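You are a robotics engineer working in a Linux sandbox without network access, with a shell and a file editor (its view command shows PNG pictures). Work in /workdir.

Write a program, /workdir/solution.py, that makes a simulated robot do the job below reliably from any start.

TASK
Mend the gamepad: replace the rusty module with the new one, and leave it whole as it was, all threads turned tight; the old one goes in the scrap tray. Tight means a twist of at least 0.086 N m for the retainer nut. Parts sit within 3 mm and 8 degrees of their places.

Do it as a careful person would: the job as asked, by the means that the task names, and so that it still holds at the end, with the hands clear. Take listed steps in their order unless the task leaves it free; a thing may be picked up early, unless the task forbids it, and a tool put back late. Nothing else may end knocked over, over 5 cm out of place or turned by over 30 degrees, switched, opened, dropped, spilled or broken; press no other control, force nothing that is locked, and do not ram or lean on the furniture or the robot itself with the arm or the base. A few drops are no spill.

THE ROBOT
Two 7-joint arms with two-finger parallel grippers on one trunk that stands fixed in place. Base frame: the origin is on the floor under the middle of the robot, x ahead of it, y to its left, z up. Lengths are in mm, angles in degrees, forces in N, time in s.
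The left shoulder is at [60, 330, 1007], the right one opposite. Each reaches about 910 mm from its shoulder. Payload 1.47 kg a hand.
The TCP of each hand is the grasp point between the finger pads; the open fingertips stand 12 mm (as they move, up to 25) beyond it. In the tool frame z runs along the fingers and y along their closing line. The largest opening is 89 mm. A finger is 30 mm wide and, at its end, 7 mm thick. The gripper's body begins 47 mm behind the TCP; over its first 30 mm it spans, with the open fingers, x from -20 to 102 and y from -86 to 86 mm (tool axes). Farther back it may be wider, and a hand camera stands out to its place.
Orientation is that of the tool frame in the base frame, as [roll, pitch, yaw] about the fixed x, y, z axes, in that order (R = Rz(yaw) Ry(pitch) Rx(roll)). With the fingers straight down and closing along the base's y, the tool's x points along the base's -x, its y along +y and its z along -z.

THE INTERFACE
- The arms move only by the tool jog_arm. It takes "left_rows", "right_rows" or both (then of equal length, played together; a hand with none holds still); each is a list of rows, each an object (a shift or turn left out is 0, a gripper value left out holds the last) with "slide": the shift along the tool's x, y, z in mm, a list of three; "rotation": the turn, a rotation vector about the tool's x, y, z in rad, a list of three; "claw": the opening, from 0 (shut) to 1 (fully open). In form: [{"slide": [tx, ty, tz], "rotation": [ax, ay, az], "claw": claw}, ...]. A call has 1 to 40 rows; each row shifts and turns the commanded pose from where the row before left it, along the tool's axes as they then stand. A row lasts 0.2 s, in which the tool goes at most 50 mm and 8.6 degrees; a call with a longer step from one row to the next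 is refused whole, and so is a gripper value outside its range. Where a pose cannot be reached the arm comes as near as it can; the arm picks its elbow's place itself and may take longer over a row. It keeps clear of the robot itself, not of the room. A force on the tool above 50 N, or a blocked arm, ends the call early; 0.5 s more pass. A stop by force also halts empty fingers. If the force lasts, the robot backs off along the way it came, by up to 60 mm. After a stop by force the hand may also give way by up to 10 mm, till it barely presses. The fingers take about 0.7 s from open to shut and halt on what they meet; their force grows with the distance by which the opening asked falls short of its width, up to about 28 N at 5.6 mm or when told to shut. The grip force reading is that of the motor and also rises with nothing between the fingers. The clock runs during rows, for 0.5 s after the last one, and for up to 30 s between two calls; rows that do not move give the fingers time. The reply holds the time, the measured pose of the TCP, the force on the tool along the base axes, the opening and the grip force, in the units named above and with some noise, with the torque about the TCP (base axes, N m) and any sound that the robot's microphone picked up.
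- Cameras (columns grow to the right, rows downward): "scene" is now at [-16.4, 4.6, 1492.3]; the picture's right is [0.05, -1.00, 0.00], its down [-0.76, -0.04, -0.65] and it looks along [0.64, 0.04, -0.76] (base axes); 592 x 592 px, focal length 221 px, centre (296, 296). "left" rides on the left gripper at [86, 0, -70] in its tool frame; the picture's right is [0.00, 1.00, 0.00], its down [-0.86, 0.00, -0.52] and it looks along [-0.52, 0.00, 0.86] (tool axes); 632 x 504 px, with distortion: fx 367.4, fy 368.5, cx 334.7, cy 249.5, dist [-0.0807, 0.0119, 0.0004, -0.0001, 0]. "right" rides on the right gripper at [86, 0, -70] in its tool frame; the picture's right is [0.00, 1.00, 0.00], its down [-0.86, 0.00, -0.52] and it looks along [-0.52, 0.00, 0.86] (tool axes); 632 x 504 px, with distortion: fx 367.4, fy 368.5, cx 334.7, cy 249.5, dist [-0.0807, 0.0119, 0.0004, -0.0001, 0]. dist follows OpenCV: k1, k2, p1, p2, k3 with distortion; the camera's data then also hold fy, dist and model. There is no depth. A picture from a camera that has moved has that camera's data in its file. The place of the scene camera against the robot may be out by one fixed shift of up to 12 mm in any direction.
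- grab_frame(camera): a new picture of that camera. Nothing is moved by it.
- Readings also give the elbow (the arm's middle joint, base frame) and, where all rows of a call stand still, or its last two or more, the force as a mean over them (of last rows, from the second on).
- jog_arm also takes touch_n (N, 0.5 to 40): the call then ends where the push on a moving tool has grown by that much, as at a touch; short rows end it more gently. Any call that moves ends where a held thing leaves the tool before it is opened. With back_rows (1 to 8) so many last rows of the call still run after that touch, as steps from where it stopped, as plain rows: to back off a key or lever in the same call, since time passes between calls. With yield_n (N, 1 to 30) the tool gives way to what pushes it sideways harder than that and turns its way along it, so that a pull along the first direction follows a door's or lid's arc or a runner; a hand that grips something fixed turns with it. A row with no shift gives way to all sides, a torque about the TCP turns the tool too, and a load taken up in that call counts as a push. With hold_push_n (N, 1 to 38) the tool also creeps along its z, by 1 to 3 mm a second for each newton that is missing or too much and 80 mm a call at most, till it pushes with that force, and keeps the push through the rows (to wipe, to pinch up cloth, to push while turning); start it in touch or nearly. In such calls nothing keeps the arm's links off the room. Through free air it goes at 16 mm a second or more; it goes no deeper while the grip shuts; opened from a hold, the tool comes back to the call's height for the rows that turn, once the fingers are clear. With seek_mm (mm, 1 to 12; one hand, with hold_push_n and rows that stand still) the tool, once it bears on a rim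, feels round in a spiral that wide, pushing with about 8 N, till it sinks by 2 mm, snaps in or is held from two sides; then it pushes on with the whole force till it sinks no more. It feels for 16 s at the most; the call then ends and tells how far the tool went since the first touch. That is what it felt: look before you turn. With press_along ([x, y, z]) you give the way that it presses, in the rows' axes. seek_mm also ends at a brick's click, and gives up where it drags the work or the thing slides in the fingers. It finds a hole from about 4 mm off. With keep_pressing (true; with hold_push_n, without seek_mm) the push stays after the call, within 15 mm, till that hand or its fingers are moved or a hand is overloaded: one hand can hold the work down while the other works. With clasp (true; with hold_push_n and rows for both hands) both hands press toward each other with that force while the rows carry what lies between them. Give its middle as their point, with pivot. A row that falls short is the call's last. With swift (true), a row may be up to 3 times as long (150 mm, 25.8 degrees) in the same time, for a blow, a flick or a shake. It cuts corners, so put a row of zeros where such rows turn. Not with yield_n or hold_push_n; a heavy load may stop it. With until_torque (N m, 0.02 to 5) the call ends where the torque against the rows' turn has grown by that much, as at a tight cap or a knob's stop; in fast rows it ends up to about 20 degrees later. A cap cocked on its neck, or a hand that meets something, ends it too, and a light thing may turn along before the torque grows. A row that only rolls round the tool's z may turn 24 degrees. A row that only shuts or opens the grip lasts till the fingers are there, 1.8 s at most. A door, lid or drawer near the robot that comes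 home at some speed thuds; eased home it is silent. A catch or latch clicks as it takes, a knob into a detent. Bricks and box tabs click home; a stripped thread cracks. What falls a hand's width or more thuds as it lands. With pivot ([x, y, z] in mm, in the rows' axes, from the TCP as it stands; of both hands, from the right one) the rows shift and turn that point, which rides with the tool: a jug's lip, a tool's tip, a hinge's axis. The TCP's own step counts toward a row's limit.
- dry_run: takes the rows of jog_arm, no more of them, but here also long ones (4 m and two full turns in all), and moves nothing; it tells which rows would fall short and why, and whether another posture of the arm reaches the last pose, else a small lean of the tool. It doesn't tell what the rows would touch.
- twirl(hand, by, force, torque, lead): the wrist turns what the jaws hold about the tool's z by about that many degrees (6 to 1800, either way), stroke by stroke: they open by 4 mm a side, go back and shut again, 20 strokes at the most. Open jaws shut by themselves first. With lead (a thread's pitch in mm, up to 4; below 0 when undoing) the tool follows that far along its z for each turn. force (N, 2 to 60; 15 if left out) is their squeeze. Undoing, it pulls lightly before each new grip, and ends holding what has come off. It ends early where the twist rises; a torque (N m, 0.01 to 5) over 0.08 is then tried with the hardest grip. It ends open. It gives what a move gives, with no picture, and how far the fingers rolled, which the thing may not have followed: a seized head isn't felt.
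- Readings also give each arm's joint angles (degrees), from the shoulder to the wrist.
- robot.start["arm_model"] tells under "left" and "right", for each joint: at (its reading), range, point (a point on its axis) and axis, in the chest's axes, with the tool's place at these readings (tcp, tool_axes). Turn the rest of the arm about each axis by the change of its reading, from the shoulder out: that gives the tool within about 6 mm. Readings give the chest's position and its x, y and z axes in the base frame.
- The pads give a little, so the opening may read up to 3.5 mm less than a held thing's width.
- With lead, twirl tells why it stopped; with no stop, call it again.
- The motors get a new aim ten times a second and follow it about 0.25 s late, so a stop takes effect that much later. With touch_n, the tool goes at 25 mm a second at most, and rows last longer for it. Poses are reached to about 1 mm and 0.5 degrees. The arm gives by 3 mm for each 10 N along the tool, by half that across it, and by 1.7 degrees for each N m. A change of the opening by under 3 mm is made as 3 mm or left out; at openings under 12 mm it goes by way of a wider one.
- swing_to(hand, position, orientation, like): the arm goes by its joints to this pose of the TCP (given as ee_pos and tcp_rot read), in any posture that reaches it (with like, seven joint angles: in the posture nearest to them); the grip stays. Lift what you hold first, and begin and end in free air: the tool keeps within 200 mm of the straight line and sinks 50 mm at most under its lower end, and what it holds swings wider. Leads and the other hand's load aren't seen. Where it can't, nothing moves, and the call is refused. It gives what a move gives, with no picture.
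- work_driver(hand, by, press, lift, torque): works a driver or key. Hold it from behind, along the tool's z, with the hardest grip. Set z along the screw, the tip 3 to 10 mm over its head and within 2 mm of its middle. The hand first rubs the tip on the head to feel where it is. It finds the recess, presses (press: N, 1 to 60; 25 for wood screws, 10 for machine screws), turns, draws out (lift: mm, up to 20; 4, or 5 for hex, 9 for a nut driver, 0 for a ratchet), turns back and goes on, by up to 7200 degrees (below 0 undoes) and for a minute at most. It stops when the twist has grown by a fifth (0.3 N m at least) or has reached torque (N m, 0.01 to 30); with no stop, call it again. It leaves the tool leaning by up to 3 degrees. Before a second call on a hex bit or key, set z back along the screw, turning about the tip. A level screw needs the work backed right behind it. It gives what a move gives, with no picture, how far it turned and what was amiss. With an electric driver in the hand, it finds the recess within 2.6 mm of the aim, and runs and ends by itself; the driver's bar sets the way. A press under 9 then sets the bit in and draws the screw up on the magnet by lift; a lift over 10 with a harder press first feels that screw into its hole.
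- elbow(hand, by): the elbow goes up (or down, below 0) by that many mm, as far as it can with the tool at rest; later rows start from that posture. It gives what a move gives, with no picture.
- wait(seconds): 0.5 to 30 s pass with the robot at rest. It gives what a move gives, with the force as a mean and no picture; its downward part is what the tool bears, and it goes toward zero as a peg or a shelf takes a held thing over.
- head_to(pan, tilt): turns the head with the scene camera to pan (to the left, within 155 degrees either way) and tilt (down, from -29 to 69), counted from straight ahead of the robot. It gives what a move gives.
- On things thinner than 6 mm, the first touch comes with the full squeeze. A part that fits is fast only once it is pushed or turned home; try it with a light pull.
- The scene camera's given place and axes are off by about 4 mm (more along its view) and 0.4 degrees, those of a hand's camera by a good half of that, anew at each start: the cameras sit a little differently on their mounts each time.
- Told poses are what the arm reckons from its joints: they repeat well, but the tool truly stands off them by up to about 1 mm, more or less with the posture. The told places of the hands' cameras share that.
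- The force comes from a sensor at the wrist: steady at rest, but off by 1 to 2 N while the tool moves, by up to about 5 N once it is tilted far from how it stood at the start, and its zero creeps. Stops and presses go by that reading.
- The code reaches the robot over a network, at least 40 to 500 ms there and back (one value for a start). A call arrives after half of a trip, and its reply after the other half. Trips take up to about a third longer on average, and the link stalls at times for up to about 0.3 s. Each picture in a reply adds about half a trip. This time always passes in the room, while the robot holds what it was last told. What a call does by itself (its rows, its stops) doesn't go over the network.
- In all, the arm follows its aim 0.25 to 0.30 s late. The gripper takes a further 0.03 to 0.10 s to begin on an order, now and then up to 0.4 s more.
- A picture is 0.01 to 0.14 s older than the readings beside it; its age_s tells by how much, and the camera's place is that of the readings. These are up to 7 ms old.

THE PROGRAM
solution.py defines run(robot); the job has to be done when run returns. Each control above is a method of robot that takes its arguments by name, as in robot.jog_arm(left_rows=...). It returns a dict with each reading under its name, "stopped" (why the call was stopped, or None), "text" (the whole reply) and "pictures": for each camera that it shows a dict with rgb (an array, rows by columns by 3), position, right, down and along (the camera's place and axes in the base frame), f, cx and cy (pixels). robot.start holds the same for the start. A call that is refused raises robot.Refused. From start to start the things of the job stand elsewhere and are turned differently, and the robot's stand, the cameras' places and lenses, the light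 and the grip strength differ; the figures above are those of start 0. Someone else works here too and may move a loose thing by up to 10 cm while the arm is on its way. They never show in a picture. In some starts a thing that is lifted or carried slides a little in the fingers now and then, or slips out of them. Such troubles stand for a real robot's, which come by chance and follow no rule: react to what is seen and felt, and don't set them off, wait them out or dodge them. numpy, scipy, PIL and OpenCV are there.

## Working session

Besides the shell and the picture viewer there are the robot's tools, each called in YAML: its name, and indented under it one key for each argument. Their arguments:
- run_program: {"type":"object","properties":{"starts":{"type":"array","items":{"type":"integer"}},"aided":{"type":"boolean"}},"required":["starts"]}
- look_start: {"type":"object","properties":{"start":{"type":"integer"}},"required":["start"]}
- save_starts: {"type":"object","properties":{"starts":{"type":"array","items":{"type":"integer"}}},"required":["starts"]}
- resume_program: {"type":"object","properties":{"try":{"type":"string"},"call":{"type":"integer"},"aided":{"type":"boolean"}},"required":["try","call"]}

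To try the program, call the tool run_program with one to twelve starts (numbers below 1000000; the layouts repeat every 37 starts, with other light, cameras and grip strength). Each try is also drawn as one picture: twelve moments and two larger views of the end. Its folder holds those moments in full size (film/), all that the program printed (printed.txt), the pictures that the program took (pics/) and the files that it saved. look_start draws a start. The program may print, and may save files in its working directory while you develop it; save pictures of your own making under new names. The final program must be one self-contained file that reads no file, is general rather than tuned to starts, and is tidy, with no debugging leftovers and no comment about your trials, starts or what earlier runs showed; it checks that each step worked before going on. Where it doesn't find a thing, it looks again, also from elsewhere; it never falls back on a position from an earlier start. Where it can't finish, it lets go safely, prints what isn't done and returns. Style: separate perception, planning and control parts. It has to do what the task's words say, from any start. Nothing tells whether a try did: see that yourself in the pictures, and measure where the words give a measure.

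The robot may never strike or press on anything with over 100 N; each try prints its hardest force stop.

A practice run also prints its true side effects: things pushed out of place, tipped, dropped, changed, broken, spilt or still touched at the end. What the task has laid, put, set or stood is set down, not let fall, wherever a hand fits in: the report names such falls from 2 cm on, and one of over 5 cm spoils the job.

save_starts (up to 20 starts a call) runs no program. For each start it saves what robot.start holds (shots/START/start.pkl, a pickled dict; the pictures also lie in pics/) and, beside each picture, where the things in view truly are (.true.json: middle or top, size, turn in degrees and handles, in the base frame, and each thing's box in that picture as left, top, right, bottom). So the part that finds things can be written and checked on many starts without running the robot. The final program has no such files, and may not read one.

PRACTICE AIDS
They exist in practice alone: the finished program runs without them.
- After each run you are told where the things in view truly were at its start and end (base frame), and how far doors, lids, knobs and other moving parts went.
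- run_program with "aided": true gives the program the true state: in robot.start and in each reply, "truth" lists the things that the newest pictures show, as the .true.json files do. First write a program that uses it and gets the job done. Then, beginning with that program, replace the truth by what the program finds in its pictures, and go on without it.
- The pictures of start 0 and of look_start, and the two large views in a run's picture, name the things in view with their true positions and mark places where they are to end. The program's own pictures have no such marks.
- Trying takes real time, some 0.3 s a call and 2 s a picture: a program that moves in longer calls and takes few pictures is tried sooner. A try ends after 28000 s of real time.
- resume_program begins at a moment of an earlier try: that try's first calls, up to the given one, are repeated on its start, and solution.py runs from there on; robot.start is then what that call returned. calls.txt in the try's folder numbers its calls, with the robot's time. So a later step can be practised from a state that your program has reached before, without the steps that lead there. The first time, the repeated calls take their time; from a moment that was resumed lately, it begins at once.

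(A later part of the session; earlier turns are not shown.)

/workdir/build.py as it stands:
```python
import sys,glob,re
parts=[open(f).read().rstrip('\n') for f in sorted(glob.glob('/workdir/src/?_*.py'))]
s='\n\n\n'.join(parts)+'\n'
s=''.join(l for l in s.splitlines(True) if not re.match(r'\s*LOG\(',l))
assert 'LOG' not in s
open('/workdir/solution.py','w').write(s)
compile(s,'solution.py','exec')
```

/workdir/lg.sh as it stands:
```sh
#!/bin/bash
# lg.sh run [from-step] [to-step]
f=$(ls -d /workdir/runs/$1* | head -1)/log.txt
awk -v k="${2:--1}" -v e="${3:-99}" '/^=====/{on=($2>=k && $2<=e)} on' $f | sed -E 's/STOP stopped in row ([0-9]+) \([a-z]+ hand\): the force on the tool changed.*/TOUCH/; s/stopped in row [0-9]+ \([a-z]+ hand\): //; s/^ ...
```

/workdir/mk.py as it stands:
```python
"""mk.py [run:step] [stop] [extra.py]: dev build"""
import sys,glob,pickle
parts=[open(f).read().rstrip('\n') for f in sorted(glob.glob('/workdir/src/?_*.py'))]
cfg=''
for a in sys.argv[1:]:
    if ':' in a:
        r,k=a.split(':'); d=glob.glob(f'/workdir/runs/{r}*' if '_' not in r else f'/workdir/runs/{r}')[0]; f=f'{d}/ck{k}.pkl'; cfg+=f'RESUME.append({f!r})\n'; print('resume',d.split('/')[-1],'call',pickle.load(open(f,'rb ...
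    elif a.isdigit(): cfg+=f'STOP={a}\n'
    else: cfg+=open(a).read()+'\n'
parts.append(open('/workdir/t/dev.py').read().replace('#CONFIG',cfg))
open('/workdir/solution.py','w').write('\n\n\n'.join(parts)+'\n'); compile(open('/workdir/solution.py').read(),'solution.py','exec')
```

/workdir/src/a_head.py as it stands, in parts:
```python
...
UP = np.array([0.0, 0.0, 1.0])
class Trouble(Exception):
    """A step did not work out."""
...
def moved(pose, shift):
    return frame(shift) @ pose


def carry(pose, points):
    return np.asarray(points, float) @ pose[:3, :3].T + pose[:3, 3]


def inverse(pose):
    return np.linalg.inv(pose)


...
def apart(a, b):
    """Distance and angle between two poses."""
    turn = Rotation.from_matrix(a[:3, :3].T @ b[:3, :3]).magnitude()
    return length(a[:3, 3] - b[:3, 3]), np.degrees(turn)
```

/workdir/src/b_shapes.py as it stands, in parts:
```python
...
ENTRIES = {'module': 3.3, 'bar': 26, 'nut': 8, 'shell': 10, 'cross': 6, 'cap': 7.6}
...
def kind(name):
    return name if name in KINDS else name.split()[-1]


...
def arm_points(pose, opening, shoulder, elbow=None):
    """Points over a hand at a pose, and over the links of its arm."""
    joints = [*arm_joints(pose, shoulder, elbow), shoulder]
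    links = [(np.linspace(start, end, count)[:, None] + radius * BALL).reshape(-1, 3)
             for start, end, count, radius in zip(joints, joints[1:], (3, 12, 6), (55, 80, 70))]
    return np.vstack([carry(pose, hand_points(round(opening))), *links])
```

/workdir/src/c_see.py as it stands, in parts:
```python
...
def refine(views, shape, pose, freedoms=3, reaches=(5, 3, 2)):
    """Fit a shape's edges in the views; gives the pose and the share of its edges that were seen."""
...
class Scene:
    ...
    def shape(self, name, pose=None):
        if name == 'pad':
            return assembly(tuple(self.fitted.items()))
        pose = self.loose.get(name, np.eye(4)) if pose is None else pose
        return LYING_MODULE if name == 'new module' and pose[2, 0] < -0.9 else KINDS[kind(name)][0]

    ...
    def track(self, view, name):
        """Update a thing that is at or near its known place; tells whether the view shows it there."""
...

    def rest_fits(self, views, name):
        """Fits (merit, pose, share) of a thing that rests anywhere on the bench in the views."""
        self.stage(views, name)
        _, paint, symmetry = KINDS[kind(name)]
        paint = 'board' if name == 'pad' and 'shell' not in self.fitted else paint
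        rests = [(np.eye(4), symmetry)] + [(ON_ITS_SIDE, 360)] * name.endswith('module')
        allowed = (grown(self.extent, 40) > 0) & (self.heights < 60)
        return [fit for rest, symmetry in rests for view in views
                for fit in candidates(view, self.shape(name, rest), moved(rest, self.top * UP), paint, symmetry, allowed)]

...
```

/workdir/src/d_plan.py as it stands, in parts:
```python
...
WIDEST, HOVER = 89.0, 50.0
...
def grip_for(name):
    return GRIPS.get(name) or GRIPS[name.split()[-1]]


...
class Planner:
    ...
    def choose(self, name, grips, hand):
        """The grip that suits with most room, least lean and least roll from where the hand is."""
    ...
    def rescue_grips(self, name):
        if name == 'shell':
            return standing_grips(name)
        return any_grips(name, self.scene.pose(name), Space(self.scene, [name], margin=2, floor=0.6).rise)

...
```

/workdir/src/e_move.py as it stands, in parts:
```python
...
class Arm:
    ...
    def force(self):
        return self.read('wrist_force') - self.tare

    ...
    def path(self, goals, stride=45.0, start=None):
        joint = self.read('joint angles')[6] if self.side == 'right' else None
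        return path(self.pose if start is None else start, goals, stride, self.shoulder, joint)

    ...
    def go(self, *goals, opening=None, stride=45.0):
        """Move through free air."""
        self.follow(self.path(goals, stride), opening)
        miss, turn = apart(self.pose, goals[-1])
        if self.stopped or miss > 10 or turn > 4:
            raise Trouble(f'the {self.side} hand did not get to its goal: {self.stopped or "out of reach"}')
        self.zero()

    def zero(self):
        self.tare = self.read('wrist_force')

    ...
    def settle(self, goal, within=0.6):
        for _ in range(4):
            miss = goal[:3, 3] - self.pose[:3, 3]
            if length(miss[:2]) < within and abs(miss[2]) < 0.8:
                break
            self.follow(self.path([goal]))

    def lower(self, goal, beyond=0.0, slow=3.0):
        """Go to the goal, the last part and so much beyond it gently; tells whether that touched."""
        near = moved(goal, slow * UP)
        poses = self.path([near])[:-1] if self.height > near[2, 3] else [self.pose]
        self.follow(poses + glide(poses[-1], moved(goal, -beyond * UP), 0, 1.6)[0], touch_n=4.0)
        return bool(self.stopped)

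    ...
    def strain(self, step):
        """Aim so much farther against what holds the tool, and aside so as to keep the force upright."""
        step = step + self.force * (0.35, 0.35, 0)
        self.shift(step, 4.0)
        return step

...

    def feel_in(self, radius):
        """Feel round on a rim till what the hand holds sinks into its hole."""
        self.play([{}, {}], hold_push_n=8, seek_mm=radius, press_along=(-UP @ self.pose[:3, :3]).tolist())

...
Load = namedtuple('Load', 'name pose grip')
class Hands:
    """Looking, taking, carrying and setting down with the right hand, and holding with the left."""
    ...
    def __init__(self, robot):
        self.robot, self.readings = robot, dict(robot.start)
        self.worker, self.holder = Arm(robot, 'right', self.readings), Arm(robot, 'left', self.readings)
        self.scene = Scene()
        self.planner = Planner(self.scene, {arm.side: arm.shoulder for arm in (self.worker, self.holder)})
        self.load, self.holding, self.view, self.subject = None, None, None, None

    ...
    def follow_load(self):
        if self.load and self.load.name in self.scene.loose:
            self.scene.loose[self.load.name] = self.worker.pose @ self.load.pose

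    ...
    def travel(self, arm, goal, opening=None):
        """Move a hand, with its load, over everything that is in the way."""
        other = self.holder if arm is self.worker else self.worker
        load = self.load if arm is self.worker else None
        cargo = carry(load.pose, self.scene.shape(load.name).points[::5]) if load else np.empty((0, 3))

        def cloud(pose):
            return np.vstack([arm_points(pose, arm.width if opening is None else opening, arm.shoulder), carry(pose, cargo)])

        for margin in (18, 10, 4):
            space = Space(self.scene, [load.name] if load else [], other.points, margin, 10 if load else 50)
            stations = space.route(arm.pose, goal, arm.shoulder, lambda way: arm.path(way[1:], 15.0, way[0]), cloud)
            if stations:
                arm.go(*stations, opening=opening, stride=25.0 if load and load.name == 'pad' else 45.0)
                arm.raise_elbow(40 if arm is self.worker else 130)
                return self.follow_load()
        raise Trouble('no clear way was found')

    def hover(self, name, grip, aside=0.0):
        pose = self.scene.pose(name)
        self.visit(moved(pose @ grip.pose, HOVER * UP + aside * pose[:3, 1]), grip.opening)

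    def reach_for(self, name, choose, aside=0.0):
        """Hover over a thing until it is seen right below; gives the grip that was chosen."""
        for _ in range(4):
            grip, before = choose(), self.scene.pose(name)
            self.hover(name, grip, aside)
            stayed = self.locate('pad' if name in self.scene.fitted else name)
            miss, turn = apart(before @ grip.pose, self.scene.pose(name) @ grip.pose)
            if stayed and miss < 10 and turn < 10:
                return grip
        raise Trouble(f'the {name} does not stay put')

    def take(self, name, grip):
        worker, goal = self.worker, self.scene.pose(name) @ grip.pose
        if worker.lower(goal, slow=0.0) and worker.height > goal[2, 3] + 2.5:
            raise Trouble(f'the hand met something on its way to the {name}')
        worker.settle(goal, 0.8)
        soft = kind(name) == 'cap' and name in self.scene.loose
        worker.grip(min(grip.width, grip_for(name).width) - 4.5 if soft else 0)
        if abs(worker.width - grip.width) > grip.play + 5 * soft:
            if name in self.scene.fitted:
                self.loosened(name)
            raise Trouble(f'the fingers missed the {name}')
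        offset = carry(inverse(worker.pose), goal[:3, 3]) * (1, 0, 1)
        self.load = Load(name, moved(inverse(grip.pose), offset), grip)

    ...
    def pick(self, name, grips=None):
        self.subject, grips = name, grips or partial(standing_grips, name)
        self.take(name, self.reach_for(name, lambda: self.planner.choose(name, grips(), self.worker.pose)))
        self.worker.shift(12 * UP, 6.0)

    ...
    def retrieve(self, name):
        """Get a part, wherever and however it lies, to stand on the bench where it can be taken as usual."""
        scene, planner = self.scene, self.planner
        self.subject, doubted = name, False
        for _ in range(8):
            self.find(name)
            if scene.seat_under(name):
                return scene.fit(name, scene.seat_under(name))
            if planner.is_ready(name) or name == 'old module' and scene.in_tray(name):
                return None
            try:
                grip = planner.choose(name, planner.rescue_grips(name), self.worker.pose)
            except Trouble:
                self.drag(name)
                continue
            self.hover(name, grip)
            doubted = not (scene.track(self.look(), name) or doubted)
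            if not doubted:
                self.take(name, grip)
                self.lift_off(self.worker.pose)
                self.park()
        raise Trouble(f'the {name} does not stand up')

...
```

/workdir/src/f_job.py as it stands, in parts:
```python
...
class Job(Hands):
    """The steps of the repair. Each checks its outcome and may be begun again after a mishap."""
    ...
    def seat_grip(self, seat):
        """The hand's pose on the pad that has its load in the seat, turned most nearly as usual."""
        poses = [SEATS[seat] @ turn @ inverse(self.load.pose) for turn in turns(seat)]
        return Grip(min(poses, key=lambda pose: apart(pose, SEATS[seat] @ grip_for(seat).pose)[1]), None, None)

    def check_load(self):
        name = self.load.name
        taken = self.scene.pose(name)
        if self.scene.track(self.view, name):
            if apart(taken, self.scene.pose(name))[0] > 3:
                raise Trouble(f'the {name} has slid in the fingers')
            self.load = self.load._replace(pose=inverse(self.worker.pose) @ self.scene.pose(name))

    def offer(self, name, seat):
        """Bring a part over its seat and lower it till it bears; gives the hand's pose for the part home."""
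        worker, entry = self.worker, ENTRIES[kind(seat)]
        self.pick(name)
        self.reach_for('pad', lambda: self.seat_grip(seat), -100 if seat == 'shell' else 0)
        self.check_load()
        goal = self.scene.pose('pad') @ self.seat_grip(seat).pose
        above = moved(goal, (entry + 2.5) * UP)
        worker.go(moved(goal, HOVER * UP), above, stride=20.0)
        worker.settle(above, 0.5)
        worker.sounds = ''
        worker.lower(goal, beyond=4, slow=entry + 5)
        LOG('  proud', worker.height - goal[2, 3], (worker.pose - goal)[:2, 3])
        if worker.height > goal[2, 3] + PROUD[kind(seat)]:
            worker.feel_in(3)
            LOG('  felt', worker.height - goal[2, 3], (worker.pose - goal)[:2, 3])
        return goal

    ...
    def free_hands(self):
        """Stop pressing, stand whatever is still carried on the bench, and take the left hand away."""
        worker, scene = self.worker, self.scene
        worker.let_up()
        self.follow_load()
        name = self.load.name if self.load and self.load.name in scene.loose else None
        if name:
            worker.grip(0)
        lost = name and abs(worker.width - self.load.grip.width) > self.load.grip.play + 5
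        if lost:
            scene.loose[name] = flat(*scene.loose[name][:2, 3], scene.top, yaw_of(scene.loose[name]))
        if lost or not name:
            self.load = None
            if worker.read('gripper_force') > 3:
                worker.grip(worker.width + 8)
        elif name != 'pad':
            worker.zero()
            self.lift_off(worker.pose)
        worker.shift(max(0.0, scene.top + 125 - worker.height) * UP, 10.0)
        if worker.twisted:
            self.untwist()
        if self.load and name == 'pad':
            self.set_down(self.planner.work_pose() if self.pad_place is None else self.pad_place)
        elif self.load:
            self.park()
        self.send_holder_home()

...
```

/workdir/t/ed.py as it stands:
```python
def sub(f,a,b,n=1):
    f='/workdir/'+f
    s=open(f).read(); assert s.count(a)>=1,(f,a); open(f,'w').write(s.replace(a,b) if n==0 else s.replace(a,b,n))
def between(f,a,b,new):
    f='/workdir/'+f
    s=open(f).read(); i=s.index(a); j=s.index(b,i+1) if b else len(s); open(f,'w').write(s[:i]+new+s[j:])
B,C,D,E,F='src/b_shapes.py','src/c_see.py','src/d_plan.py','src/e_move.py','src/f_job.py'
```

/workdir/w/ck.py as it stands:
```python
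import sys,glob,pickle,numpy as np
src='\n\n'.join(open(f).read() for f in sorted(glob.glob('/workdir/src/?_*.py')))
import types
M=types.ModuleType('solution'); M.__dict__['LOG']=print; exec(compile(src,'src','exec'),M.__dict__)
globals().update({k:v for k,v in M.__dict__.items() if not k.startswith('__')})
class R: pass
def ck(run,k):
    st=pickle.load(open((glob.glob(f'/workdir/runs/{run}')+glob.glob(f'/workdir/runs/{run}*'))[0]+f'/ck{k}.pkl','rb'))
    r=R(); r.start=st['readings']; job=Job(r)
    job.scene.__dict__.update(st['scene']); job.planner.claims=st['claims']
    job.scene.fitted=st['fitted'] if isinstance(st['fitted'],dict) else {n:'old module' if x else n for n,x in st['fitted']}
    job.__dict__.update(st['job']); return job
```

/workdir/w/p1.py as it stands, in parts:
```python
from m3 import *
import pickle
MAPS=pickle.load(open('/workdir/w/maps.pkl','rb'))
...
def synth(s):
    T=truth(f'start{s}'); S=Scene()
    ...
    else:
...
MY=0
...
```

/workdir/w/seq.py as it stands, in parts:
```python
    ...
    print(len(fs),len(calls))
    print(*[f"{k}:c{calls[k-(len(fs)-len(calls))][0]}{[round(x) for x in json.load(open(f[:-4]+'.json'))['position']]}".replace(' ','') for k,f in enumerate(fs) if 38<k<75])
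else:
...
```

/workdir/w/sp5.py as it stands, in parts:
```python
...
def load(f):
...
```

```bash
cd /workdir && PYTHONPATH=t python3 - <<'EOF'
from ed import *
sub(C,'''    def rest_fits(self, views, name):''','''    def sag(self, view, name):
        """By how much a carried thing is seen to hang lower than it is believed to."""
        pose, share = refine([view], self.shape(name), self.loose[name], 6, (12, 8, 5, 3, 2))
        return (self.loose[name] - pose)[2, 3] * (share > 0.5)

    def rest_fits(self, views, name):''')
between(F,"    def check_load(self):","        worker.settle(above, 0.5)",'''    def check_load(self):
        scene, name = self.scene, self.load.name
        taken = scene.pose(name)
        sag = 0.0 if scene.track(self.view, name) else scene.sag(self.view, name)
        if sag > 5 or apart(taken, scene.pose(name))[0] > 3:
            raise Trouble(f'the {name} has slid in the fingers')
        self.load = self.load._replace(pose=inverse(self.worker.pose) @ scene.pose(name))

    def offer(self, name, seat):
        """Bring a part over its seat and lower it till it bears; gives the hand's pose for the part home."""
        worker, entry = self.worker, ENTRIES[kind(seat)]
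        aside = (0, -100, 20) if seat == 'shell' else (0, 0, 0)  # From right above, the shell would hide the pad.
        self.pick(name)
        self.reach_for('pad', lambda: self.seat_grip(seat), aside)
        self.check_load()
        goal = self.scene.pose('pad') @ self.seat_grip(seat).pose
        above = moved(goal, (entry + 2.5) * UP)
        worker.go(moved(goal, (HOVER + aside[2]) * UP), stride=20.0)
        if worker.lower(above, slow=0.0):
            raise Trouble(f'the {name} met something on its way to its seat')
''')
sub(E,'''    def hover(self, name, grip, aside=0.0):''','''    def hover(self, name, grip, aside=(0, 0, 0)):''')
sub(E,"HOVER * UP + aside * pose[:3, 1])","HOVER * UP + pose[:3, :3] @ aside)")
sub(E,"def reach_for(self, name, choose, aside=0.0):","def reach_for(self, name, choose, aside=(0, 0, 0)):")
sub(E,'''        """Move a hand, with its load, over everything that is in the way."""''','''        """Move a hand over everything that is in the way, with room for its load to slide down in the fingers."""''')
sub(E,'''        def cloud(pose):
            return np.vstack([arm_points(pose, arm.width if opening is None else opening, arm.shoulder), carry(pose, cargo)])

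        for margin in (18, 10, 4):
''','''        def cloud(sag, pose):
            limb = arm_points(pose, arm.width if opening is None else opening, arm.shoulder)
            return np.vstack([limb, carry(pose, cargo) - sag * UP])

        for margin, sag in ((18, 14), (10, 6), (4, 0)):
''')
sub(E,"lambda way: arm.path(way[1:], 15.0, way[0]), cloud)","lambda way: arm.path(way[1:], 15.0, way[0]),\n                                   partial(cloud, sag))")
sub(E,'''    def feel_in(self, radius):''','''    def relax(self):
        """Come up off whatever the tool bears on, and take the force that is left as none."""
        if self.force[2] > 1.5:
            self.strain((0.8 * self.force[2] + 3) * UP)
        self.zero()

    def feel_in(self, radius):''')
sub(F,"            worker.zero()\n            self.lift_off","            worker.relax()\n            self.lift_off")
sub(E,'''        if worker.lower(goal, slow=0.0) and worker.height > goal[2, 3] + 2.5:
''','''        self.blocked = worker.lower(goal, slow=0.0) and worker.height > goal[2, 3] + 2.5
        if self.blocked:
''')
sub(E,"self.load, self.holding, self.view, self.subject = None, None, None, None","self.load, self.holding, self.view, self.subject, self.blocked = None, None, None, None, False")
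sub(E,'''                grip = planner.choose(name, planner.rescue_grips(name), self.worker.pose)
            except Trouble:
''','''                grip = planner.choose(name, [] if self.blocked else planner.rescue_grips(name), self.worker.pose)
            except Trouble:
                self.blocked = False
''')
EOF
grep -n "aside\|offer\|reach_for" w/p3.py | head; sed -n 1,200p w/p3.py | wc -l; tail -12 w/p3.py | cut -c1-200
```

```text
8
exec(open("/workdir/w/p3lib.py").read())
for s in [int(a) for a in sys.argv[1:] if a.isdigit()] or range(37):
    r=CK.R(); r.start={**base,'left_wrist_force':np.zeros(3),'right_wrist_force':np.zeros(3)}; job=MJob(r); job.scene.__dict__.update(synth(s).__dict__); t=time.time()
    ST=dict(rows=0,slack=(999,),gap=(999,),z=(0,),job=job,step=0); out=''
    try:
        for k,(text,step) in enumerate(job.steps()): ST['step']=k; step()
    except M.Trouble as e: out=f'TROUBLE {k} {e}'
    print(s,'rows',ST['rows'],'slack',ST['slack'],'gap',ST['gap'],'z',ST['z'],f'{time.time()-t:.0f}s',ST.get('note',''),out,flush=True)
```

```bash
cd /workdir && (timeout 560 python3 w/p3.py $(seq 0 18) > w/p3a.txt 2>&1 &) ; timeout 560 python3 w/p3.py $(seq 19 36) > w/p3b.txt 2>&1; sleep 5; cat w/p3a.txt w/p3b.txt | wc -l; grep -h -i "trouble\|error" w/p3?.txt; cat w/p3?.txt | sort -t'(' -k2 -n | head -3 | cut -c1-150
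cat > t/x10.py <<'EOF'
_pick=Job.pick; _first=[True]
def pick(self,name,grips=None):
    if not _first: return _pick(self,name,grips)
    _first.clear(); g=grip_for('shell'); self.subject=name; self.load=Load(name,inverse(g.pose),g); self.follow_load(); self.worker.tare=np.array([0,-.5,-1.3])
    if self.worker.force[2]>10: raise Trouble('test: pressing')
Job.pick=pick
EOF
python3 mk.py 066:15 16 t/x10.py
```

```text
18
TypeError: MArm.press() takes 1 positional argument but 2 were given
TypeError: MArm.press() takes 1 positional argument but 2 were given
22 rows 1191 slack (-4, 3, 'right') gap (200, 6, 'right') z (980, 19, 'right') 5s  
22 rows 1193 slack (-4, 3, 'right') gap (200, 6, 'right') z (980, 19, 'right') 6s  
                                                               ~~~~^^
resume 066_start120 call 417
```

resume_program:
  try: "065_start120"
  call: 434
  aided: true

```text
start 120: the program ran to its end; ended at 961 s after 68 calls; force stops 0; side effects: none; picture: runs/068_start120/film.png
truly, at the start (base frame, mm): gamepad body middle [607.0, -133.0, 766.0], turned -103.0 degrees; module middle [605.0, 30.0, 750.0], turned 26.0 degrees; top shell middle [607.0, -133.0, 770.0], turned -103.0 degrees; direction cross middle [646.0, -86.0, 791.0], turned -103.0 degrees; thumb cap middle [622.0, -106.0, 795.0], turned -103.0 degrees; thumb cap middle [609.0, -164.0, 795.0], turned -103.0 degrees; scrap tray top [491.0, 61.0, 744.0], turned -64.0 degrees; scrap tray middle [491.0, 61.0, 751.0], turned -64.0 degrees; leaflet middle [692.0, 162.0, 873.0], turned -45.0 degrees
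truly, at the end (base frame, mm): gamepad body middle [613.0, -138.0, 766.0], turned -103.0 degrees; retainer bar middle [622.0, -140.0, 770.0], turned -103.0 degrees; module middle [628.0, -111.0, 774.0], turned 77.0 degrees; module middle [615.0, -169.0, 774.0], turned -102.0 degrees; top shell middle [613.0, -138.0, 770.0], turned -103.0 degrees; thumb cap middle [652.0, -307.0, 748.0], turned -103.0 degrees; rusty module middle [490.0, 59.0, 764.0], turned 26.0 degrees; scrap tray top [491.0, 61.0, 744.0], turned -64.0 degrees; scrap tray middle [491.0, 61.0, 751.0], turned -64.0 degrees; leaflet middle [692.0, 162.0, 873.0], turned -45.0 degrees; leaflet middle [1002.0, -144.0, 873.0], turned 135.0 degrees
Mishap: test: pressing.
Mishap: the shell did not come to rest on the bench.
done to step 16
```

resume_program:
  try: "065_start120"
  call: 432
  aided: true

```text
start 120: the program ran to its end; ended at 923 s after 50 calls; force stops 0; side effects: none; picture: runs/069_start120/film.png
truly, at the start (base frame, mm): gamepad body middle [607.0, -133.0, 766.0], turned -103.0 degrees; module middle [605.0, 30.0, 750.0], turned 26.0 degrees; top shell middle [607.0, -133.0, 770.0], turned -103.0 degrees; direction cross middle [646.0, -86.0, 791.0], turned -103.0 degrees; thumb cap middle [622.0, -106.0, 795.0], turned -103.0 degrees; thumb cap middle [609.0, -164.0, 795.0], turned -103.0 degrees; scrap tray top [491.0, 61.0, 744.0], turned -64.0 degrees; scrap tray middle [491.0, 61.0, 751.0], turned -64.0 degrees; leaflet middle [692.0, 162.0, 873.0], turned -45.0 degrees
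truly, at the end (base frame, mm): gamepad body middle [608.0, -135.0, 766.0], turned -100.0 degrees; retainer bar middle [617.0, -137.0, 770.0], turned -101.0 degrees; module middle [622.0, -108.0, 774.0], turned 79.0 degrees; module middle [611.0, -167.0, 774.0], turned -100.0 degrees; top shell middle [608.0, -135.0, 770.0], turned -100.0 degrees; direction cross middle [740.0, -322.0, 745.0], turned -103.0 degrees; thumb cap middle [652.0, -307.0, 748.0], turned -103.0 degrees; thumb cap middle [692.0, -330.0, 748.0], turned -82.0 degrees; rusty module middle [490.0, 59.0, 764.0], turned 26.0 degrees; scrap tray top [491.0, 61.0, 744.0], turned -64.0 degrees; scrap tray middle [491.0, 61.0, 751.0], turned -64.0 degrees; leaflet middle [692.0, 162.0, 873.0], turned -45.0 degrees; leaflet middle [1002.0, -144.0, 873.0], turned 135.0 degrees
Mishap: the shell has slid in the fingers.
done to step 16
```

```bash
cd /workdir && W=125 ./lg.sh 068 15 15 | grep -v -e '  spot ' -e raise_elbow | head -22; sed -i -E 's/def press\((s|self)\)/def press(\1,f=0)/' w/p3lib.py; (timeout 500 python3 w/p3.py $(seq 0 18) > w/p3a.txt 2>&1 &) ; timeout 500 python3 w/p3.py $(seq 19 36) > w/p3b.txt 2>&1; sleep 20; cat w/p3a.txt w/p3b.txt | wc -l; grep -h -i "trouble\|error" w/p3a.txt w/p3b.txt | cut -c1-200; cat w/p3a.txt w/p3b.txt | sort -t'(' -k2 -n | head -3 | cut -c1-150
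```

```text
===== 15 fit the shell call 417
MISHAP Trouble('test: pressing') 
      TRUE load shell off(tool) [-3.7  0.   9.3] tilt 13 yaw -102.0 at [613.0 -134.0 788.0]
      TRUE new place module [658.0 -175.0 774.0] -102.0 tilt 0
419 grip>order R [628.6 -139.9 813.8] F [-8.0 0.7 22.0] Mz -0.11 w 61.2  
420 shift>order R [622.1 -141.6 818.7] F [0.2 -0.5 -1.3] Mz 0.0 w 61.2  
421 lift_off>order R [622.4 -142.2 868.7] F [-0.1 -0.3 -1.2] Mz -0.02 w 61.2  
422 shift>order R [622.3 -142.0 868.4] F [0.1 -0.4 -0.9] Mz -0.01 w 61.2  
423 go>order R [749.0 -216.8 798.9] F [0.0 -0.9 -1.4] Mz 0.0 w 61.2  q [-3 54 9 70 24 54 -92] el 1140
      TRUE load shell off(tool) [-3.5  0.9  8. ] tilt 9 yaw -102.0 at [734.0 -212.0 767.0]
424 lower>order R [749.7 -217.6 791.0] F [1.1 -0.8 -1.6] Mz -0.07 w 60.5 TOUCH
    see shell [ 737.7 -210.4  738.9] -100.1 share 0.22 [5.5 1.8 0. ]
MISHAP Trouble('the shell did not come to rest on the bench') 
      TRUE load shell off(tool) [  6.6   0.7 -10.1] tilt 9 yaw -102.0 at [734.0 -211.0 768.0]
427 grip>order R [749.8 -217.4 791.4] F [0.4 -0.7 -1.2] Mz -0.02 w 60.5  
428 lift_off>order R [749.3 -217.7 841.3] F [0.2 -0.5 -1.3] Mz 0.0 w 60.5  
429 shift>order R [749.4 -217.2 863.9] F [-0.1 -0.2 -1.1] Mz -0.01 w 60.5  
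      TRUE load shell off(tool) [  5.5  -0.4 -10.3] tilt 9 yaw -142.0 at [805.0 -365.0 797.0]
430 go>order R [814.3 -380.2 820.8] F [0.4 -0.8 -1.0] Mz 0.04 w 60.5  q [-9 56 1 64 28 44 -66] el 1129
431 lower>order R [814.4 -377.9 786.2] F [-0.2 -0.6 -0.8] Mz 0.02 w 60.5 TOUCH
432 grip>order R [814.2 -378.8 787.1] F [-0.1 -0.4 -0.6] Mz 0.01 w 72.2  
433 go>order R [813.6 -378.1 837.1] F [0.3 -0.5 -0.6] Mz 0.04 w 72.2  
35
22 rows 1211 slack (-4, 3, 'right') gap (200, 6, 'right') z (980, 19, 'right') 5s  
13 rows 1304 slack (8, 3, 'right') gap (207, 6, 'right') z (980, 19, 'right') 6s  
14 rows 1323 slack (12, 19, 'right') gap (204, 6, 'right') z (980, 19, 'right') 6s  
```

```bash
cd /workdir && sleep 15; cat w/p3a.txt w/p3b.txt | wc -l; grep -h -i "trouble\|error" w/p3a.txt w/p3b.txt | cut -c1-200; python3 build.py && cp -r src src_bak_070 && cp solution.py w/final_070.py && wc -l solution.py && awk 'length>130' solution.py | wc -l && md5sum solution.py
```

```text
37
2157 solution.py
0
b5272bf188fecaf462b6124c88978b1c  solution.py
```

run_program:
  starts: [124,125,126,127,128,129,130,131,132,133,134,135]
  aided: false

```text
start 124: the program ran to its end; ended at 1050 s after 573 calls; force stops 0; side effects: none; picture: runs/070_start124/film.png
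truly, at the start (base frame, mm): gamepad body middle [684.0, -199.0, 766.0], turned -64.0 degrees; module middle [793.0, -87.0, 750.0], turned -32.0 degrees; top shell middle [684.0, -199.0, 770.0], turned -64.0 degrees; direction cross middle [685.0, -138.0, 791.0], turned -64.0 degrees; thumb cap middle [679.0, -168.0, 795.0], turned -64.0 degrees; thumb cap middle [705.0, -223.0, 795.0], turned -64.0 degrees; scrap tray top [558.0, 63.0, 744.0], turned 37.0 degrees; scrap tray middle [558.0, 63.0, 751.0], turned 37.0 degrees; leaflet middle [727.0, 197.0, 873.0], turned -45.0 degrees
truly, at the end (base frame, mm): gamepad body middle [685.0, -200.0, 766.0], turned -64.0 degrees; module middle [680.0, -169.0, 774.0], turned 116.0 degrees; top shell middle [685.0, -200.0, 770.0], turned -64.0 degrees; direction cross middle [686.0, -138.0, 791.0], turned -64.0 degrees; thumb cap middle [680.0, -169.0, 795.0], turned -86.0 degrees; thumb cap middle [706.0, -223.0, 795.0], turned -62.0 degrees; rusty module middle [559.0, 63.0, 764.0], turned 127.0 degrees; scrap tray top [558.0, 64.0, 744.0], turned 37.0 degrees; leaflet middle [727.0, 197.0, 873.0], turned -45.0 degrees
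Mishap: the load slipped out of the fingers.
The gamepad is mended, and the rusty module lies in the scrap tray.

start 125: the program ran to its end; ended at 1193 s after 545 calls; force stops 0; side effects: none; picture: runs/070_start125/film.png
truly, at the start (base frame, mm): gamepad body middle [653.0, -159.0, 766.0], turned -43.0 degrees; module middle [444.0, -82.0, 750.0], turned -29.0 degrees; top shell middle [653.0, -159.0, 770.0], turned -43.0 degrees; direction cross middle [632.0, -101.0, 791.0], turned -43.0 degrees; thumb cap middle [637.0, -132.0, 795.0], turned -43.0 degrees; thumb cap middle [681.0, -173.0, 795.0], turned -43.0 degrees; scrap tray top [488.0, 71.0, 744.0], turned 56.0 degrees; scrap tray middle [488.0, 71.0, 751.0], turned 56.0 degrees; leaflet middle [692.0, 162.0, 873.0], turned -45.0 degrees
truly, at the end (base frame, mm): gamepad body middle [654.0, -160.0, 766.0], turned -43.0 degrees; module middle [639.0, -133.0, 774.0], turned 137.0 degrees; top shell middle [654.0, -159.0, 770.0], turned -43.0 degrees; direction cross middle [633.0, -102.0, 791.0], turned -44.0 degrees; thumb cap middle [638.0, -133.0, 795.0], turned -46.0 degrees; thumb cap middle [682.0, -173.0, 795.0], turned -41.0 degrees; rusty module middle [488.0, 71.0, 764.0], turned 146.0 degrees; scrap tray top [488.0, 71.0, 744.0], turned 56.0 degrees; leaflet middle [692.0, 162.0, 873.0], turned -45.0 degrees
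The gamepad is mended, and the rusty module lies in the scrap tray.

start 126: the program ran to its end; ended at 997 s after 555 calls; force stops 0; side effects: none; picture: runs/070_start126/film.png
truly, at the start (base frame, mm): gamepad body middle [513.0, 38.0, 766.0], turned -35.0 degrees; module middle [729.0, -188.0, 750.0], turned -130.0 degrees; top shell middle [513.0, 38.0, 770.0], turned -35.0 degrees; direction cross middle [484.0, 93.0, 791.0], turned -35.0 degrees; thumb cap middle [494.0, 63.0, 795.0], turned -35.0 degrees; thumb cap middle [543.0, 29.0, 795.0], turned -35.0 degrees; scrap tray top [612.0, -126.0, 744.0], turned -32.0 degrees; leaflet middle [692.0, 162.0, 873.0], turned -45.0 degrees; scrap tray middle [612.0, -126.0, 751.0], turned -32.0 degrees
truly, at the end (base frame, mm): gamepad body middle [514.0, 38.0, 766.0], turned -34.0 degrees; module middle [494.0, 63.0, 774.0], turned 146.0 degrees; top shell middle [514.0, 38.0, 770.0], turned -35.0 degrees; direction cross middle [484.0, 93.0, 791.0], turned -36.0 degrees; thumb cap middle [494.0, 63.0, 795.0], turned -51.0 degrees; thumb cap middle [543.0, 29.0, 795.0], turned -33.0 degrees; rusty module middle [613.0, -125.0, 764.0], turned -122.0 degrees; scrap tray top [612.0, -126.0, 744.0], turned -32.0 degrees; leaflet middle [692.0, 162.0, 873.0], turned -45.0 degrees
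Mishap: the load slipped out of the fingers.
The gamepad is mended, and the rusty module lies in the scrap tray.

start 127: the program ran to its end; ended at 1022 s after 546 calls; force stops 0; side effects: none; picture: runs/070_start127/film.png
truly, at the start (base frame, mm): gamepad body middle [541.0, -127.0, 766.0], turned -59.0 degrees; module middle [734.0, -53.0, 750.0], turned 81.0 degrees; top shell middle [541.0, -127.0, 770.0], turned -59.0 degrees; direction cross middle [537.0, -66.0, 791.0], turned -59.0 degrees; thumb cap middle [533.0, -97.0, 795.0], turned -59.0 degrees; thumb cap middle [565.0, -148.0, 795.0], turned -59.0 degrees; scrap tray top [379.0, -163.0, 744.0], turned 9.0 degrees; leaflet middle [425.0, 104.0, 873.0], turned 0.0 degrees; scrap tray middle [379.0, -163.0, 751.0], turned 9.0 degrees; pulley sheave middle [490.0, 285.0, 749.0], turned 180.0 degrees; pulley sheave middle [395.0, 285.0, 749.0], turned 180.0 degrees; flanged bearing middle [433.0, 370.0, 748.0], turned 180.0 degrees; flanged bearing middle [495.0, 370.0, 748.0], turned 180.0 degrees; pulley wall plate middle [670.0, 305.0, 776.0], turned 180.0 degrees
truly, at the end (base frame, mm): gamepad body middle [542.0, -128.0, 766.0], turned -59.0 degrees; module middle [534.0, -97.0, 774.0], turned 121.0 degrees; top shell middle [542.0, -128.0, 770.0], turned -59.0 degrees; direction cross middle [537.0, -66.0, 791.0], turned -61.0 degrees; thumb cap middle [534.0, -97.0, 795.0], turned -60.0 degrees; thumb cap middle [565.0, -149.0, 795.0], turned -58.0 degrees; rusty module middle [380.0, -163.0, 764.0], turned 99.0 degrees; scrap tray top [379.0, -163.0, 744.0], turned 9.0 degrees; knurled nut middle [490.0, 445.0, 747.0], turned -180.0 degrees; cover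 plate middle [670.0, 440.0, 754.0], turned 180.0 degrees; flanged bearing middle [495.0, 370.0, 748.0], turned 180.0 degrees; cover rest middle [670.0, 440.0, 746.0], turned 180.0 degrees; knurled nut middle [420.0, 445.0, 747.0], turned -180.0 degrees; flanged bearing middle [433.0, 370.0, 748.0], turned 180.0 degrees; pulley sheave middle [490.0, 285.0, 749.0], turned 180.0 degrees; pulley wall plate middle [670.0, 305.0, 776.0], turned 180.0 degrees
The gamepad is mended, and the rusty module lies in the scrap tray.

start 128: the program ran to its end; ended at 995 s after 536 calls; force stops 0; side effects: none; picture: runs/070_start128/film.png
truly, at the start (base frame, mm): gamepad body middle [625.0, 5.0, 766.0], turned -16.0 degrees; module middle [744.0, -139.0, 750.0], turned 174.0 degrees; top shell middle [625.0, 5.0, 770.0], turned -16.0 degrees; direction cross middle [580.0, 48.0, 791.0], turned -16.0 degrees; thumb cap middle [599.0, 22.0, 795.0], turned -16.0 degrees; thumb cap middle [657.0, 6.0, 795.0], turned -16.0 degrees; scrap tray top [523.0, 172.0, 744.0], turned -37.0 degrees; scrap tray middle [523.0, 172.0, 751.0], turned -37.0 degrees; leaflet middle [727.0, 197.0, 873.0], turned -45.0 degrees
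truly, at the end (base frame, mm): gamepad body middle [626.0, 6.0, 766.0], turned -16.0 degrees; module middle [600.0, 23.0, 774.0], turned 164.0 degrees; top shell middle [626.0, 6.0, 770.0], turned -16.0 degrees; direction cross middle [581.0, 48.0, 791.0], turned -16.0 degrees; thumb cap middle [600.0, 23.0, 795.0], turned -19.0 degrees; thumb cap middle [657.0, 6.0, 795.0], turned -16.0 degrees; rusty module middle [523.0, 173.0, 764.0], turned 53.0 degrees; scrap tray top [524.0, 172.0, 744.0], turned -37.0 degrees; leaflet middle [727.0, 197.0, 873.0], turned -45.0 degrees
The gamepad is mended, and the rusty module lies in the scrap tray.

start 129: the program ran to its end; ended at 125 s after 56 calls; force stops 0; side effects: none; picture: runs/070_start129/film.png
truly, at the start (base frame, mm): gamepad body middle [618.0, -82.0, 766.0], turned -46.0 degrees; module middle [812.0, -82.0, 750.0], turned -16.0 degrees; top shell middle [618.0, -82.0, 770.0], turned -46.0 degrees; direction cross middle [600.0, -23.0, 791.0], turned -46.0 degrees; thumb cap middle [604.0, -55.0, 795.0], turned -46.0 degrees; thumb cap middle [645.0, -98.0, 795.0], turned -46.0 degrees; scrap tray top [514.0, 145.0, 744.0], turned -58.0 degrees; scrap tray middle [514.0, 145.0, 751.0], turned -58.0 degrees; leaflet middle [727.0, 197.0, 873.0], turned -45.0 degrees
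truly, at the end (base frame, mm): gamepad body middle [604.0, -67.0, 766.0], turned -97.0 degrees; top shell middle [604.0, -67.0, 770.0], turned -97.0 degrees; direction cross middle [639.0, -16.0, 791.0], turned -97.0 degrees; thumb cap middle [617.0, -39.0, 795.0], turned -97.0 degrees; thumb cap middle [609.0, -98.0, 795.0], turned -97.0 degrees; scrap tray top [514.0, 145.0, 744.0], turned -58.0 degrees; leaflet middle [727.0, 197.0, 873.0], turned -45.0 degrees
Mishap: no clear way was found.
Mishap: no clear way was found.
Mishap: no clear way was found.
Mishap: no clear way was found.
Mishap: no clear way was found.
Mishap: no clear way was found.
Giving up: it went wrong again and again. Not done: stand the new module up; take off the left cap; take off the right cap; take off the cross; take off the shell; unscrew the nut; lift off the bar; find the rusty module; scrap the rusty module; fit the new module; lay the bar on; screw the nut on; fit the shell; fit the cross; fit the right cap; fit the left cap; put the pad back.

start 130: the program ran to its end; ended at 1156 s after 649 calls; force stops 0; side effects: none; picture: runs/070_start130/film.png
truly, at the start (base frame, mm): gamepad body middle [578.0, 20.0, 766.0], turned -41.0 degrees; module middle [670.0, 76.0, 750.0], turned -43.0 degrees; top shell middle [578.0, 20.0, 770.0], turned -41.0 degrees; direction cross middle [555.0, 77.0, 791.0], turned -41.0 degrees; thumb cap middle [562.0, 46.0, 795.0], turned -41.0 degrees; thumb cap middle [607.0, 7.0, 795.0], turned -41.0 degrees; scrap tray top [588.0, 174.0, 744.0], turned -42.0 degrees; scrap tray middle [588.0, 174.0, 751.0], turned -42.0 degrees; leaflet middle [763.0, 233.0, 873.0], turned -45.0 degrees
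truly, at the end (base frame, mm): gamepad body middle [578.0, 20.0, 766.0], turned -41.0 degrees; module middle [562.0, 46.0, 774.0], turned 139.0 degrees; top shell middle [578.0, 20.0, 770.0], turned -41.0 degrees; direction cross middle [555.0, 77.0, 791.0], turned -41.0 degrees; thumb cap middle [562.0, 46.0, 795.0], turned 108.0 degrees; thumb cap middle [607.0, 7.0, 795.0], turned -40.0 degrees; rusty module middle [589.0, 174.0, 764.0], turned 48.0 degrees; scrap tray top [589.0, 175.0, 744.0], turned -42.0 degrees; leaflet middle [763.0, 233.0, 873.0], turned -45.0 degrees
Mishap: the bar has slid in the fingers.
The gamepad is mended, and the rusty module lies in the scrap tray.

start 131: the program ran to its end; ended at 1085 s after 560 calls; force stops 0; side effects: none; picture: runs/070_start131/film.png
truly, at the start (base frame, mm): gamepad body middle [700.0, -124.0, 766.0], turned 4.0 degrees; module middle [716.0, 49.0, 750.0], turned -110.0 degrees; top shell middle [700.0, -124.0, 770.0], turned 4.0 degrees; direction cross middle [643.0, -100.0, 791.0], turned 4.0 degrees; thumb cap middle [669.0, -117.0, 795.0], turned 4.0 degrees; thumb cap middle [729.0, -113.0, 795.0], turned 4.0 degrees; scrap tray top [489.0, 88.0, 744.0], turned 69.0 degrees; scrap tray middle [489.0, 88.0, 751.0], turned 69.0 degrees
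truly, at the end (base frame, mm): gamepad body middle [700.0, -124.0, 766.0], turned 4.0 degrees; module middle [669.0, -117.0, 774.0], turned -176.0 degrees; top shell middle [700.0, -124.0, 770.0], turned 4.0 degrees; direction cross middle [643.0, -100.0, 791.0], turned 3.0 degrees; thumb cap middle [669.0, -117.0, 795.0], turned 2.0 degrees; thumb cap middle [729.0, -113.0, 795.0], turned 3.0 degrees; rusty module middle [490.0, 88.0, 764.0], turned 159.0 degrees; scrap tray top [489.0, 89.0, 744.0], turned 69.0 degrees; leaflet middle [763.0, 233.0, 873.0], turned -45.0 degrees
The gamepad is mended, and the rusty module lies in the scrap tray.

start 132: the program ran to its end; ended at 1121 s after 539 calls; force stops 0; side effects: none; picture: runs/070_start132/film.png
truly, at the start (base frame, mm): gamepad body middle [668.0, 15.0, 766.0], turned -89.0 degrees; module middle [849.0, -215.0, 750.0], turned -138.0 degrees; top shell middle [668.0, 15.0, 770.0], turned -89.0 degrees; direction cross middle [696.0, 70.0, 791.0], turned -89.0 degrees; thumb cap middle [677.0, 45.0, 795.0], turned -89.0 degrees; thumb cap middle [678.0, -15.0, 795.0], turned -89.0 degrees; scrap tray top [609.0, 216.0, 744.0], turned -50.0 degrees; scrap tray middle [609.0, 216.0, 751.0], turned -50.0 degrees
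truly, at the end (base frame, mm): gamepad body middle [668.0, 17.0, 766.0], turned -90.0 degrees; module middle [677.0, 47.0, 774.0], turned 91.0 degrees; top shell middle [668.0, 17.0, 770.0], turned -90.0 degrees; direction cross middle [696.0, 71.0, 791.0], turned -91.0 degrees; thumb cap middle [677.0, 47.0, 795.0], turned -91.0 degrees; thumb cap middle [677.0, -13.0, 795.0], turned -89.0 degrees; rusty module middle [611.0, 217.0, 764.0], turned 39.0 degrees; scrap tray top [610.0, 216.0, 744.0], turned -50.0 degrees; scrap tray middle [610.0, 216.0, 751.0], turned -50.0 degrees
The gamepad is mended, and the rusty module lies in the scrap tray.

start 133: the program ran to its end; ended at 1022 s after 548 calls; force stops 0; side effects: none; picture: runs/070_start133/film.png
truly, at the start (base frame, mm): gamepad body middle [694.0, -86.0, 766.0], turned -51.0 degrees; module middle [618.0, 78.0, 750.0], turned 120.0 degrees; top shell middle [694.0, -86.0, 770.0], turned -51.0 degrees; direction cross middle [680.0, -25.0, 791.0], turned -51.0 degrees; thumb cap middle [682.0, -57.0, 795.0], turned -51.0 degrees; thumb cap middle [720.0, -103.0, 795.0], turned -51.0 degrees; scrap tray top [496.0, 54.0, 744.0], turned -163.0 degrees; scrap tray middle [496.0, 54.0, 751.0], turned -163.0 degrees; leaflet middle [727.0, 197.0, 873.0], turned -45.0 degrees
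truly, at the end (base frame, mm): gamepad body middle [694.0, -86.0, 766.0], turned -51.0 degrees; module middle [682.0, -57.0, 774.0], turned 129.0 degrees; top shell middle [694.0, -86.0, 770.0], turned -51.0 degrees; direction cross middle [681.0, -26.0, 791.0], turned -51.0 degrees; thumb cap middle [682.0, -57.0, 795.0], turned -53.0 degrees; thumb cap middle [720.0, -104.0, 795.0], turned -50.0 degrees; rusty module middle [496.0, 53.0, 764.0], turned 108.0 degrees; scrap tray top [496.0, 54.0, 744.0], turned -163.0 degrees; leaflet middle [727.0, 197.0, 873.0], turned -45.0 degrees
The gamepad is mended, and the rusty module lies in the scrap tray.

start 134: the program ran to its end; ended at 1230 s after 633 calls; force stops 0; side effects: none; picture: runs/070_start134/film.png
truly, at the start (base frame, mm): gamepad body middle [669.0, -225.0, 766.0], turned -19.0 degrees; module middle [618.0, -349.0, 750.0], turned 41.0 degrees; top shell middle [669.0, -225.0, 770.0], turned -19.0 degrees; direction cross middle [626.0, -180.0, 791.0], turned -19.0 degrees; thumb cap middle [643.0, -206.0, 795.0], turned -19.0 degrees; thumb cap middle [700.0, -226.0, 795.0], turned -19.0 degrees; scrap tray top [541.0, -78.0, 744.0], turned 100.0 degrees; scrap tray middle [541.0, -78.0, 751.0], turned 100.0 degrees; leaflet middle [727.0, 56.0, 873.0], turned -45.0 degrees
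truly, at the end (base frame, mm): gamepad body middle [669.0, -225.0, 766.0], turned -18.0 degrees; module middle [644.0, -207.0, 774.0], turned 161.0 degrees; top shell middle [669.0, -225.0, 770.0], turned -18.0 degrees; direction cross middle [626.0, -181.0, 791.0], turned -19.0 degrees; thumb cap middle [644.0, -207.0, 795.0], turned 159.0 degrees; thumb cap middle [701.0, -226.0, 795.0], turned -1.0 degrees; rusty module middle [540.0, -78.0, 764.0], turned 11.0 degrees; scrap tray top [542.0, -77.0, 744.0], turned 100.0 degrees
Mishap: the shell has slid in the fingers.
Mishap: the right cap is not in its seat.
The gamepad is mended, and the rusty module lies in the scrap tray.

start 135: the program ran to its end; ended at 1124 s after 587 calls; force stops 0; side effects: none; picture: runs/070_start135/film.png
truly, at the start (base frame, mm): gamepad body middle [689.0, 47.0, 766.0], turned -103.0 degrees; module middle [804.0, -62.0, 750.0], turned -74.0 degrees; top shell middle [689.0, 47.0, 770.0], turned -103.0 degrees; direction cross middle [728.0, 94.0, 791.0], turned -103.0 degrees; thumb cap middle [704.0, 74.0, 795.0], turned -103.0 degrees; thumb cap middle [691.0, 16.0, 795.0], turned -103.0 degrees; scrap tray top [556.0, 237.0, 744.0], turned -41.0 degrees; scrap tray middle [556.0, 237.0, 751.0], turned -41.0 degrees
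truly, at the end (base frame, mm): gamepad body middle [689.0, 47.0, 766.0], turned -103.0 degrees; top shell middle [689.0, 47.0, 770.0], turned -103.0 degrees; direction cross middle [728.0, 94.0, 791.0], turned -104.0 degrees; thumb cap middle [704.0, 74.0, 795.0], turned -115.0 degrees; thumb cap middle [690.0, 16.0, 795.0], turned -102.0 degrees; rusty module middle [555.0, 236.0, 764.0], turned 49.0 degrees; scrap tray top [556.0, 237.0, 744.0], turned -41.0 degrees; leaflet middle [798.0, 268.0, 873.0], turned -45.0 degrees; scrap tray middle [556.0, 237.0, 751.0], turned -41.0 degrees
Mishap: the left cap is not in its seat.
The gamepad is mended, and the rusty module lies in the scrap tray.
```

```bash
cd /workdir && sed -i 's/if 38<k<75/if k>len(fs)-26/' w/seq.py && python3 w/seq.py 070_start129 | cut -c1-900; tail -14 runs/070_start129/calls.txt | tr '\n' ';'; cat > t/x11.py <<'EOF'
_tr=Hands.travel
def travel(self,arm,goal,opening=None):
    try: return _tr(self,arm,goal,opening)
    except Trouble:
        LOG('TRAVEL',traceback.format_stack()[-4:-1]); pickle.dump(dict(scene=self.scene.__dict__,readings=self.readings,goal=goal,opening=opening,load=self.load and (self.load.name,self.load.pose)),open('trav.pkl','wb')); raise SystemExit
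Hands.travel=travel
EOF
python3 mk.py 4 t/x11.py
```

```text
17 16
0:c49[371,-231,1102] 1:c6[451,-200,1200] 2:c8[519,60,1201] 3:c10[720,-10,1202] 4:c12[721,-279,1201] 5:c17[566,-13,947] 6:c19[641,10,1039] 7:c21[705,-39,947] 8:c23[700,-120,948] 9:c25[633,-160,1039] 10:c28[601,-40,938] 11:c37[688,-38,920] 12:c39[725,-38,1034] 13:c41[813,-83,966] 14:c44[804,-158,952] 15:c47[704,-204,1002] 16:c49[853,-94,923]
43 87.7 s elbow;44 88.0 s grab_frame;45 90.5 s jog_arm;46 91.7 s elbow;47 91.9 s grab_frame;48 110.8 s jog_arm;49 111.0 s grab_frame;50 113.4 s jog_arm;51 115.0 s jog_arm;52 116.5 s jog_arm;53 118.1 s jog_arm;54 119.6 s jog_arm;55 121.2 s jog_arm;56 125.4 s jog_arm;
```

run_program:
  starts: [129]
  aided: true

```text
start 129: the program ran to its end; ended at 198 s after 87 calls; force stops 0; side effects: none; picture: runs/071_start129/film.png
truly, at the start (base frame, mm): gamepad body middle [618.0, -82.0, 766.0], turned -46.0 degrees; module middle [812.0, -82.0, 750.0], turned -16.0 degrees; top shell middle [618.0, -82.0, 770.0], turned -46.0 degrees; direction cross middle [600.0, -23.0, 791.0], turned -46.0 degrees; thumb cap middle [604.0, -55.0, 795.0], turned -46.0 degrees; thumb cap middle [645.0, -98.0, 795.0], turned -46.0 degrees; scrap tray top [514.0, 145.0, 744.0], turned -58.0 degrees; scrap tray middle [514.0, 145.0, 751.0], turned -58.0 degrees; leaflet middle [727.0, 197.0, 873.0], turned -45.0 degrees
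truly, at the end (base frame, mm): gamepad body middle [605.0, -68.0, 766.0], turned -98.0 degrees; module middle [476.0, 20.0, 760.0], turned 125.0 degrees; top shell middle [605.0, -68.0, 770.0], turned -98.0 degrees; direction cross middle [640.0, -17.0, 791.0], turned -98.0 degrees; thumb cap middle [618.0, -39.0, 795.0], turned -98.0 degrees; thumb cap middle [610.0, -99.0, 795.0], turned -98.0 degrees; scrap tray top [514.0, 145.0, 744.0], turned -58.0 degrees; scrap tray middle [514.0, 145.0, 751.0], turned -58.0 degrees; leaflet middle [727.0, 197.0, 873.0], turned -45.0 degrees
done to step 4
```

```bash
cd /workdir && cp w/final_070.py solution.py; W=150 ./lg.sh 071 3 3 | grep -v -e '  spot ' | tail -14
```

```text
72 lift_off>order R [485.5 -2.7 820.2] F [-0.5 -0.8 -0.2] Mz -0.04 w 19.9  
      TRUE load new module off(tool) [-0.6 -0.  -1. ] tilt 0 yaw 125.0 at [475.0 21.0 790.0]
73 go>order R [464.1 36.5 796.5] F [-0.3 -0.1 0.1] Mz 0.03 w 19.9  q [84 51 -31 90 -28 71 129] el 1158
74 raise_elbow>order R [464.0 36.6 796.7] F [-0.3 0.3 -0.4] Mz 0.0 w 19.9  right hand out of reach approached as far as the arm can: row 1 q [80 49 -2
75 lower>order R [464.7 36.0 766.7] F [0.5 -0.2 0.4] Mz -0.04 w 19.9 TOUCH
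76 grip>order R [464.7 36.0 766.7] F [0.2 -0.1 0.0] Mz -0.02 w 30.0  
77 go>order R [464.9 36.8 817.4] F [0.1 0.3 0.0] Mz -0.05 w 30.0  
78 go>order R [476.1 19.2 877.8] F [-0.1 -0.3 0.0] Mz 0.0 w 88.7  q [24 20 18 107 -8 54 -105] el 1265
80 go>order R [476.5 19.3 967.2] F [-0.3 -0.1 -0.1] Mz 0.0 w 88.7  q [29 14 12 100 -3 66 -53] el 1278
82 go>order R [475.5 20.0 877.3] F [0.1 -0.6 0.1] Mz 0.0 w 88.7  q [37 19 3 107 -1 54 1] el 1266
84 go>order R [476.2 19.4 877.7] F [-0.1 -0.4 0.0] Mz 0.0 w 88.7  q [44 19 -4 107 2 53 54] el 1266
86 go>order R [476.1 19.5 968.2] F [-0.1 -0.5 -0.4] Mz 0.0 w 88.7  q [49 14 -10 99 3 67 108] el 1279
    FOUND new module [475.6  20.  759.7] tilt 0 err [-0.4 -0.  -0.3] true tilt 0
mount [ 1.35  1.17 -0.09 -0.06  0.02 -0.01] top 739.7
```

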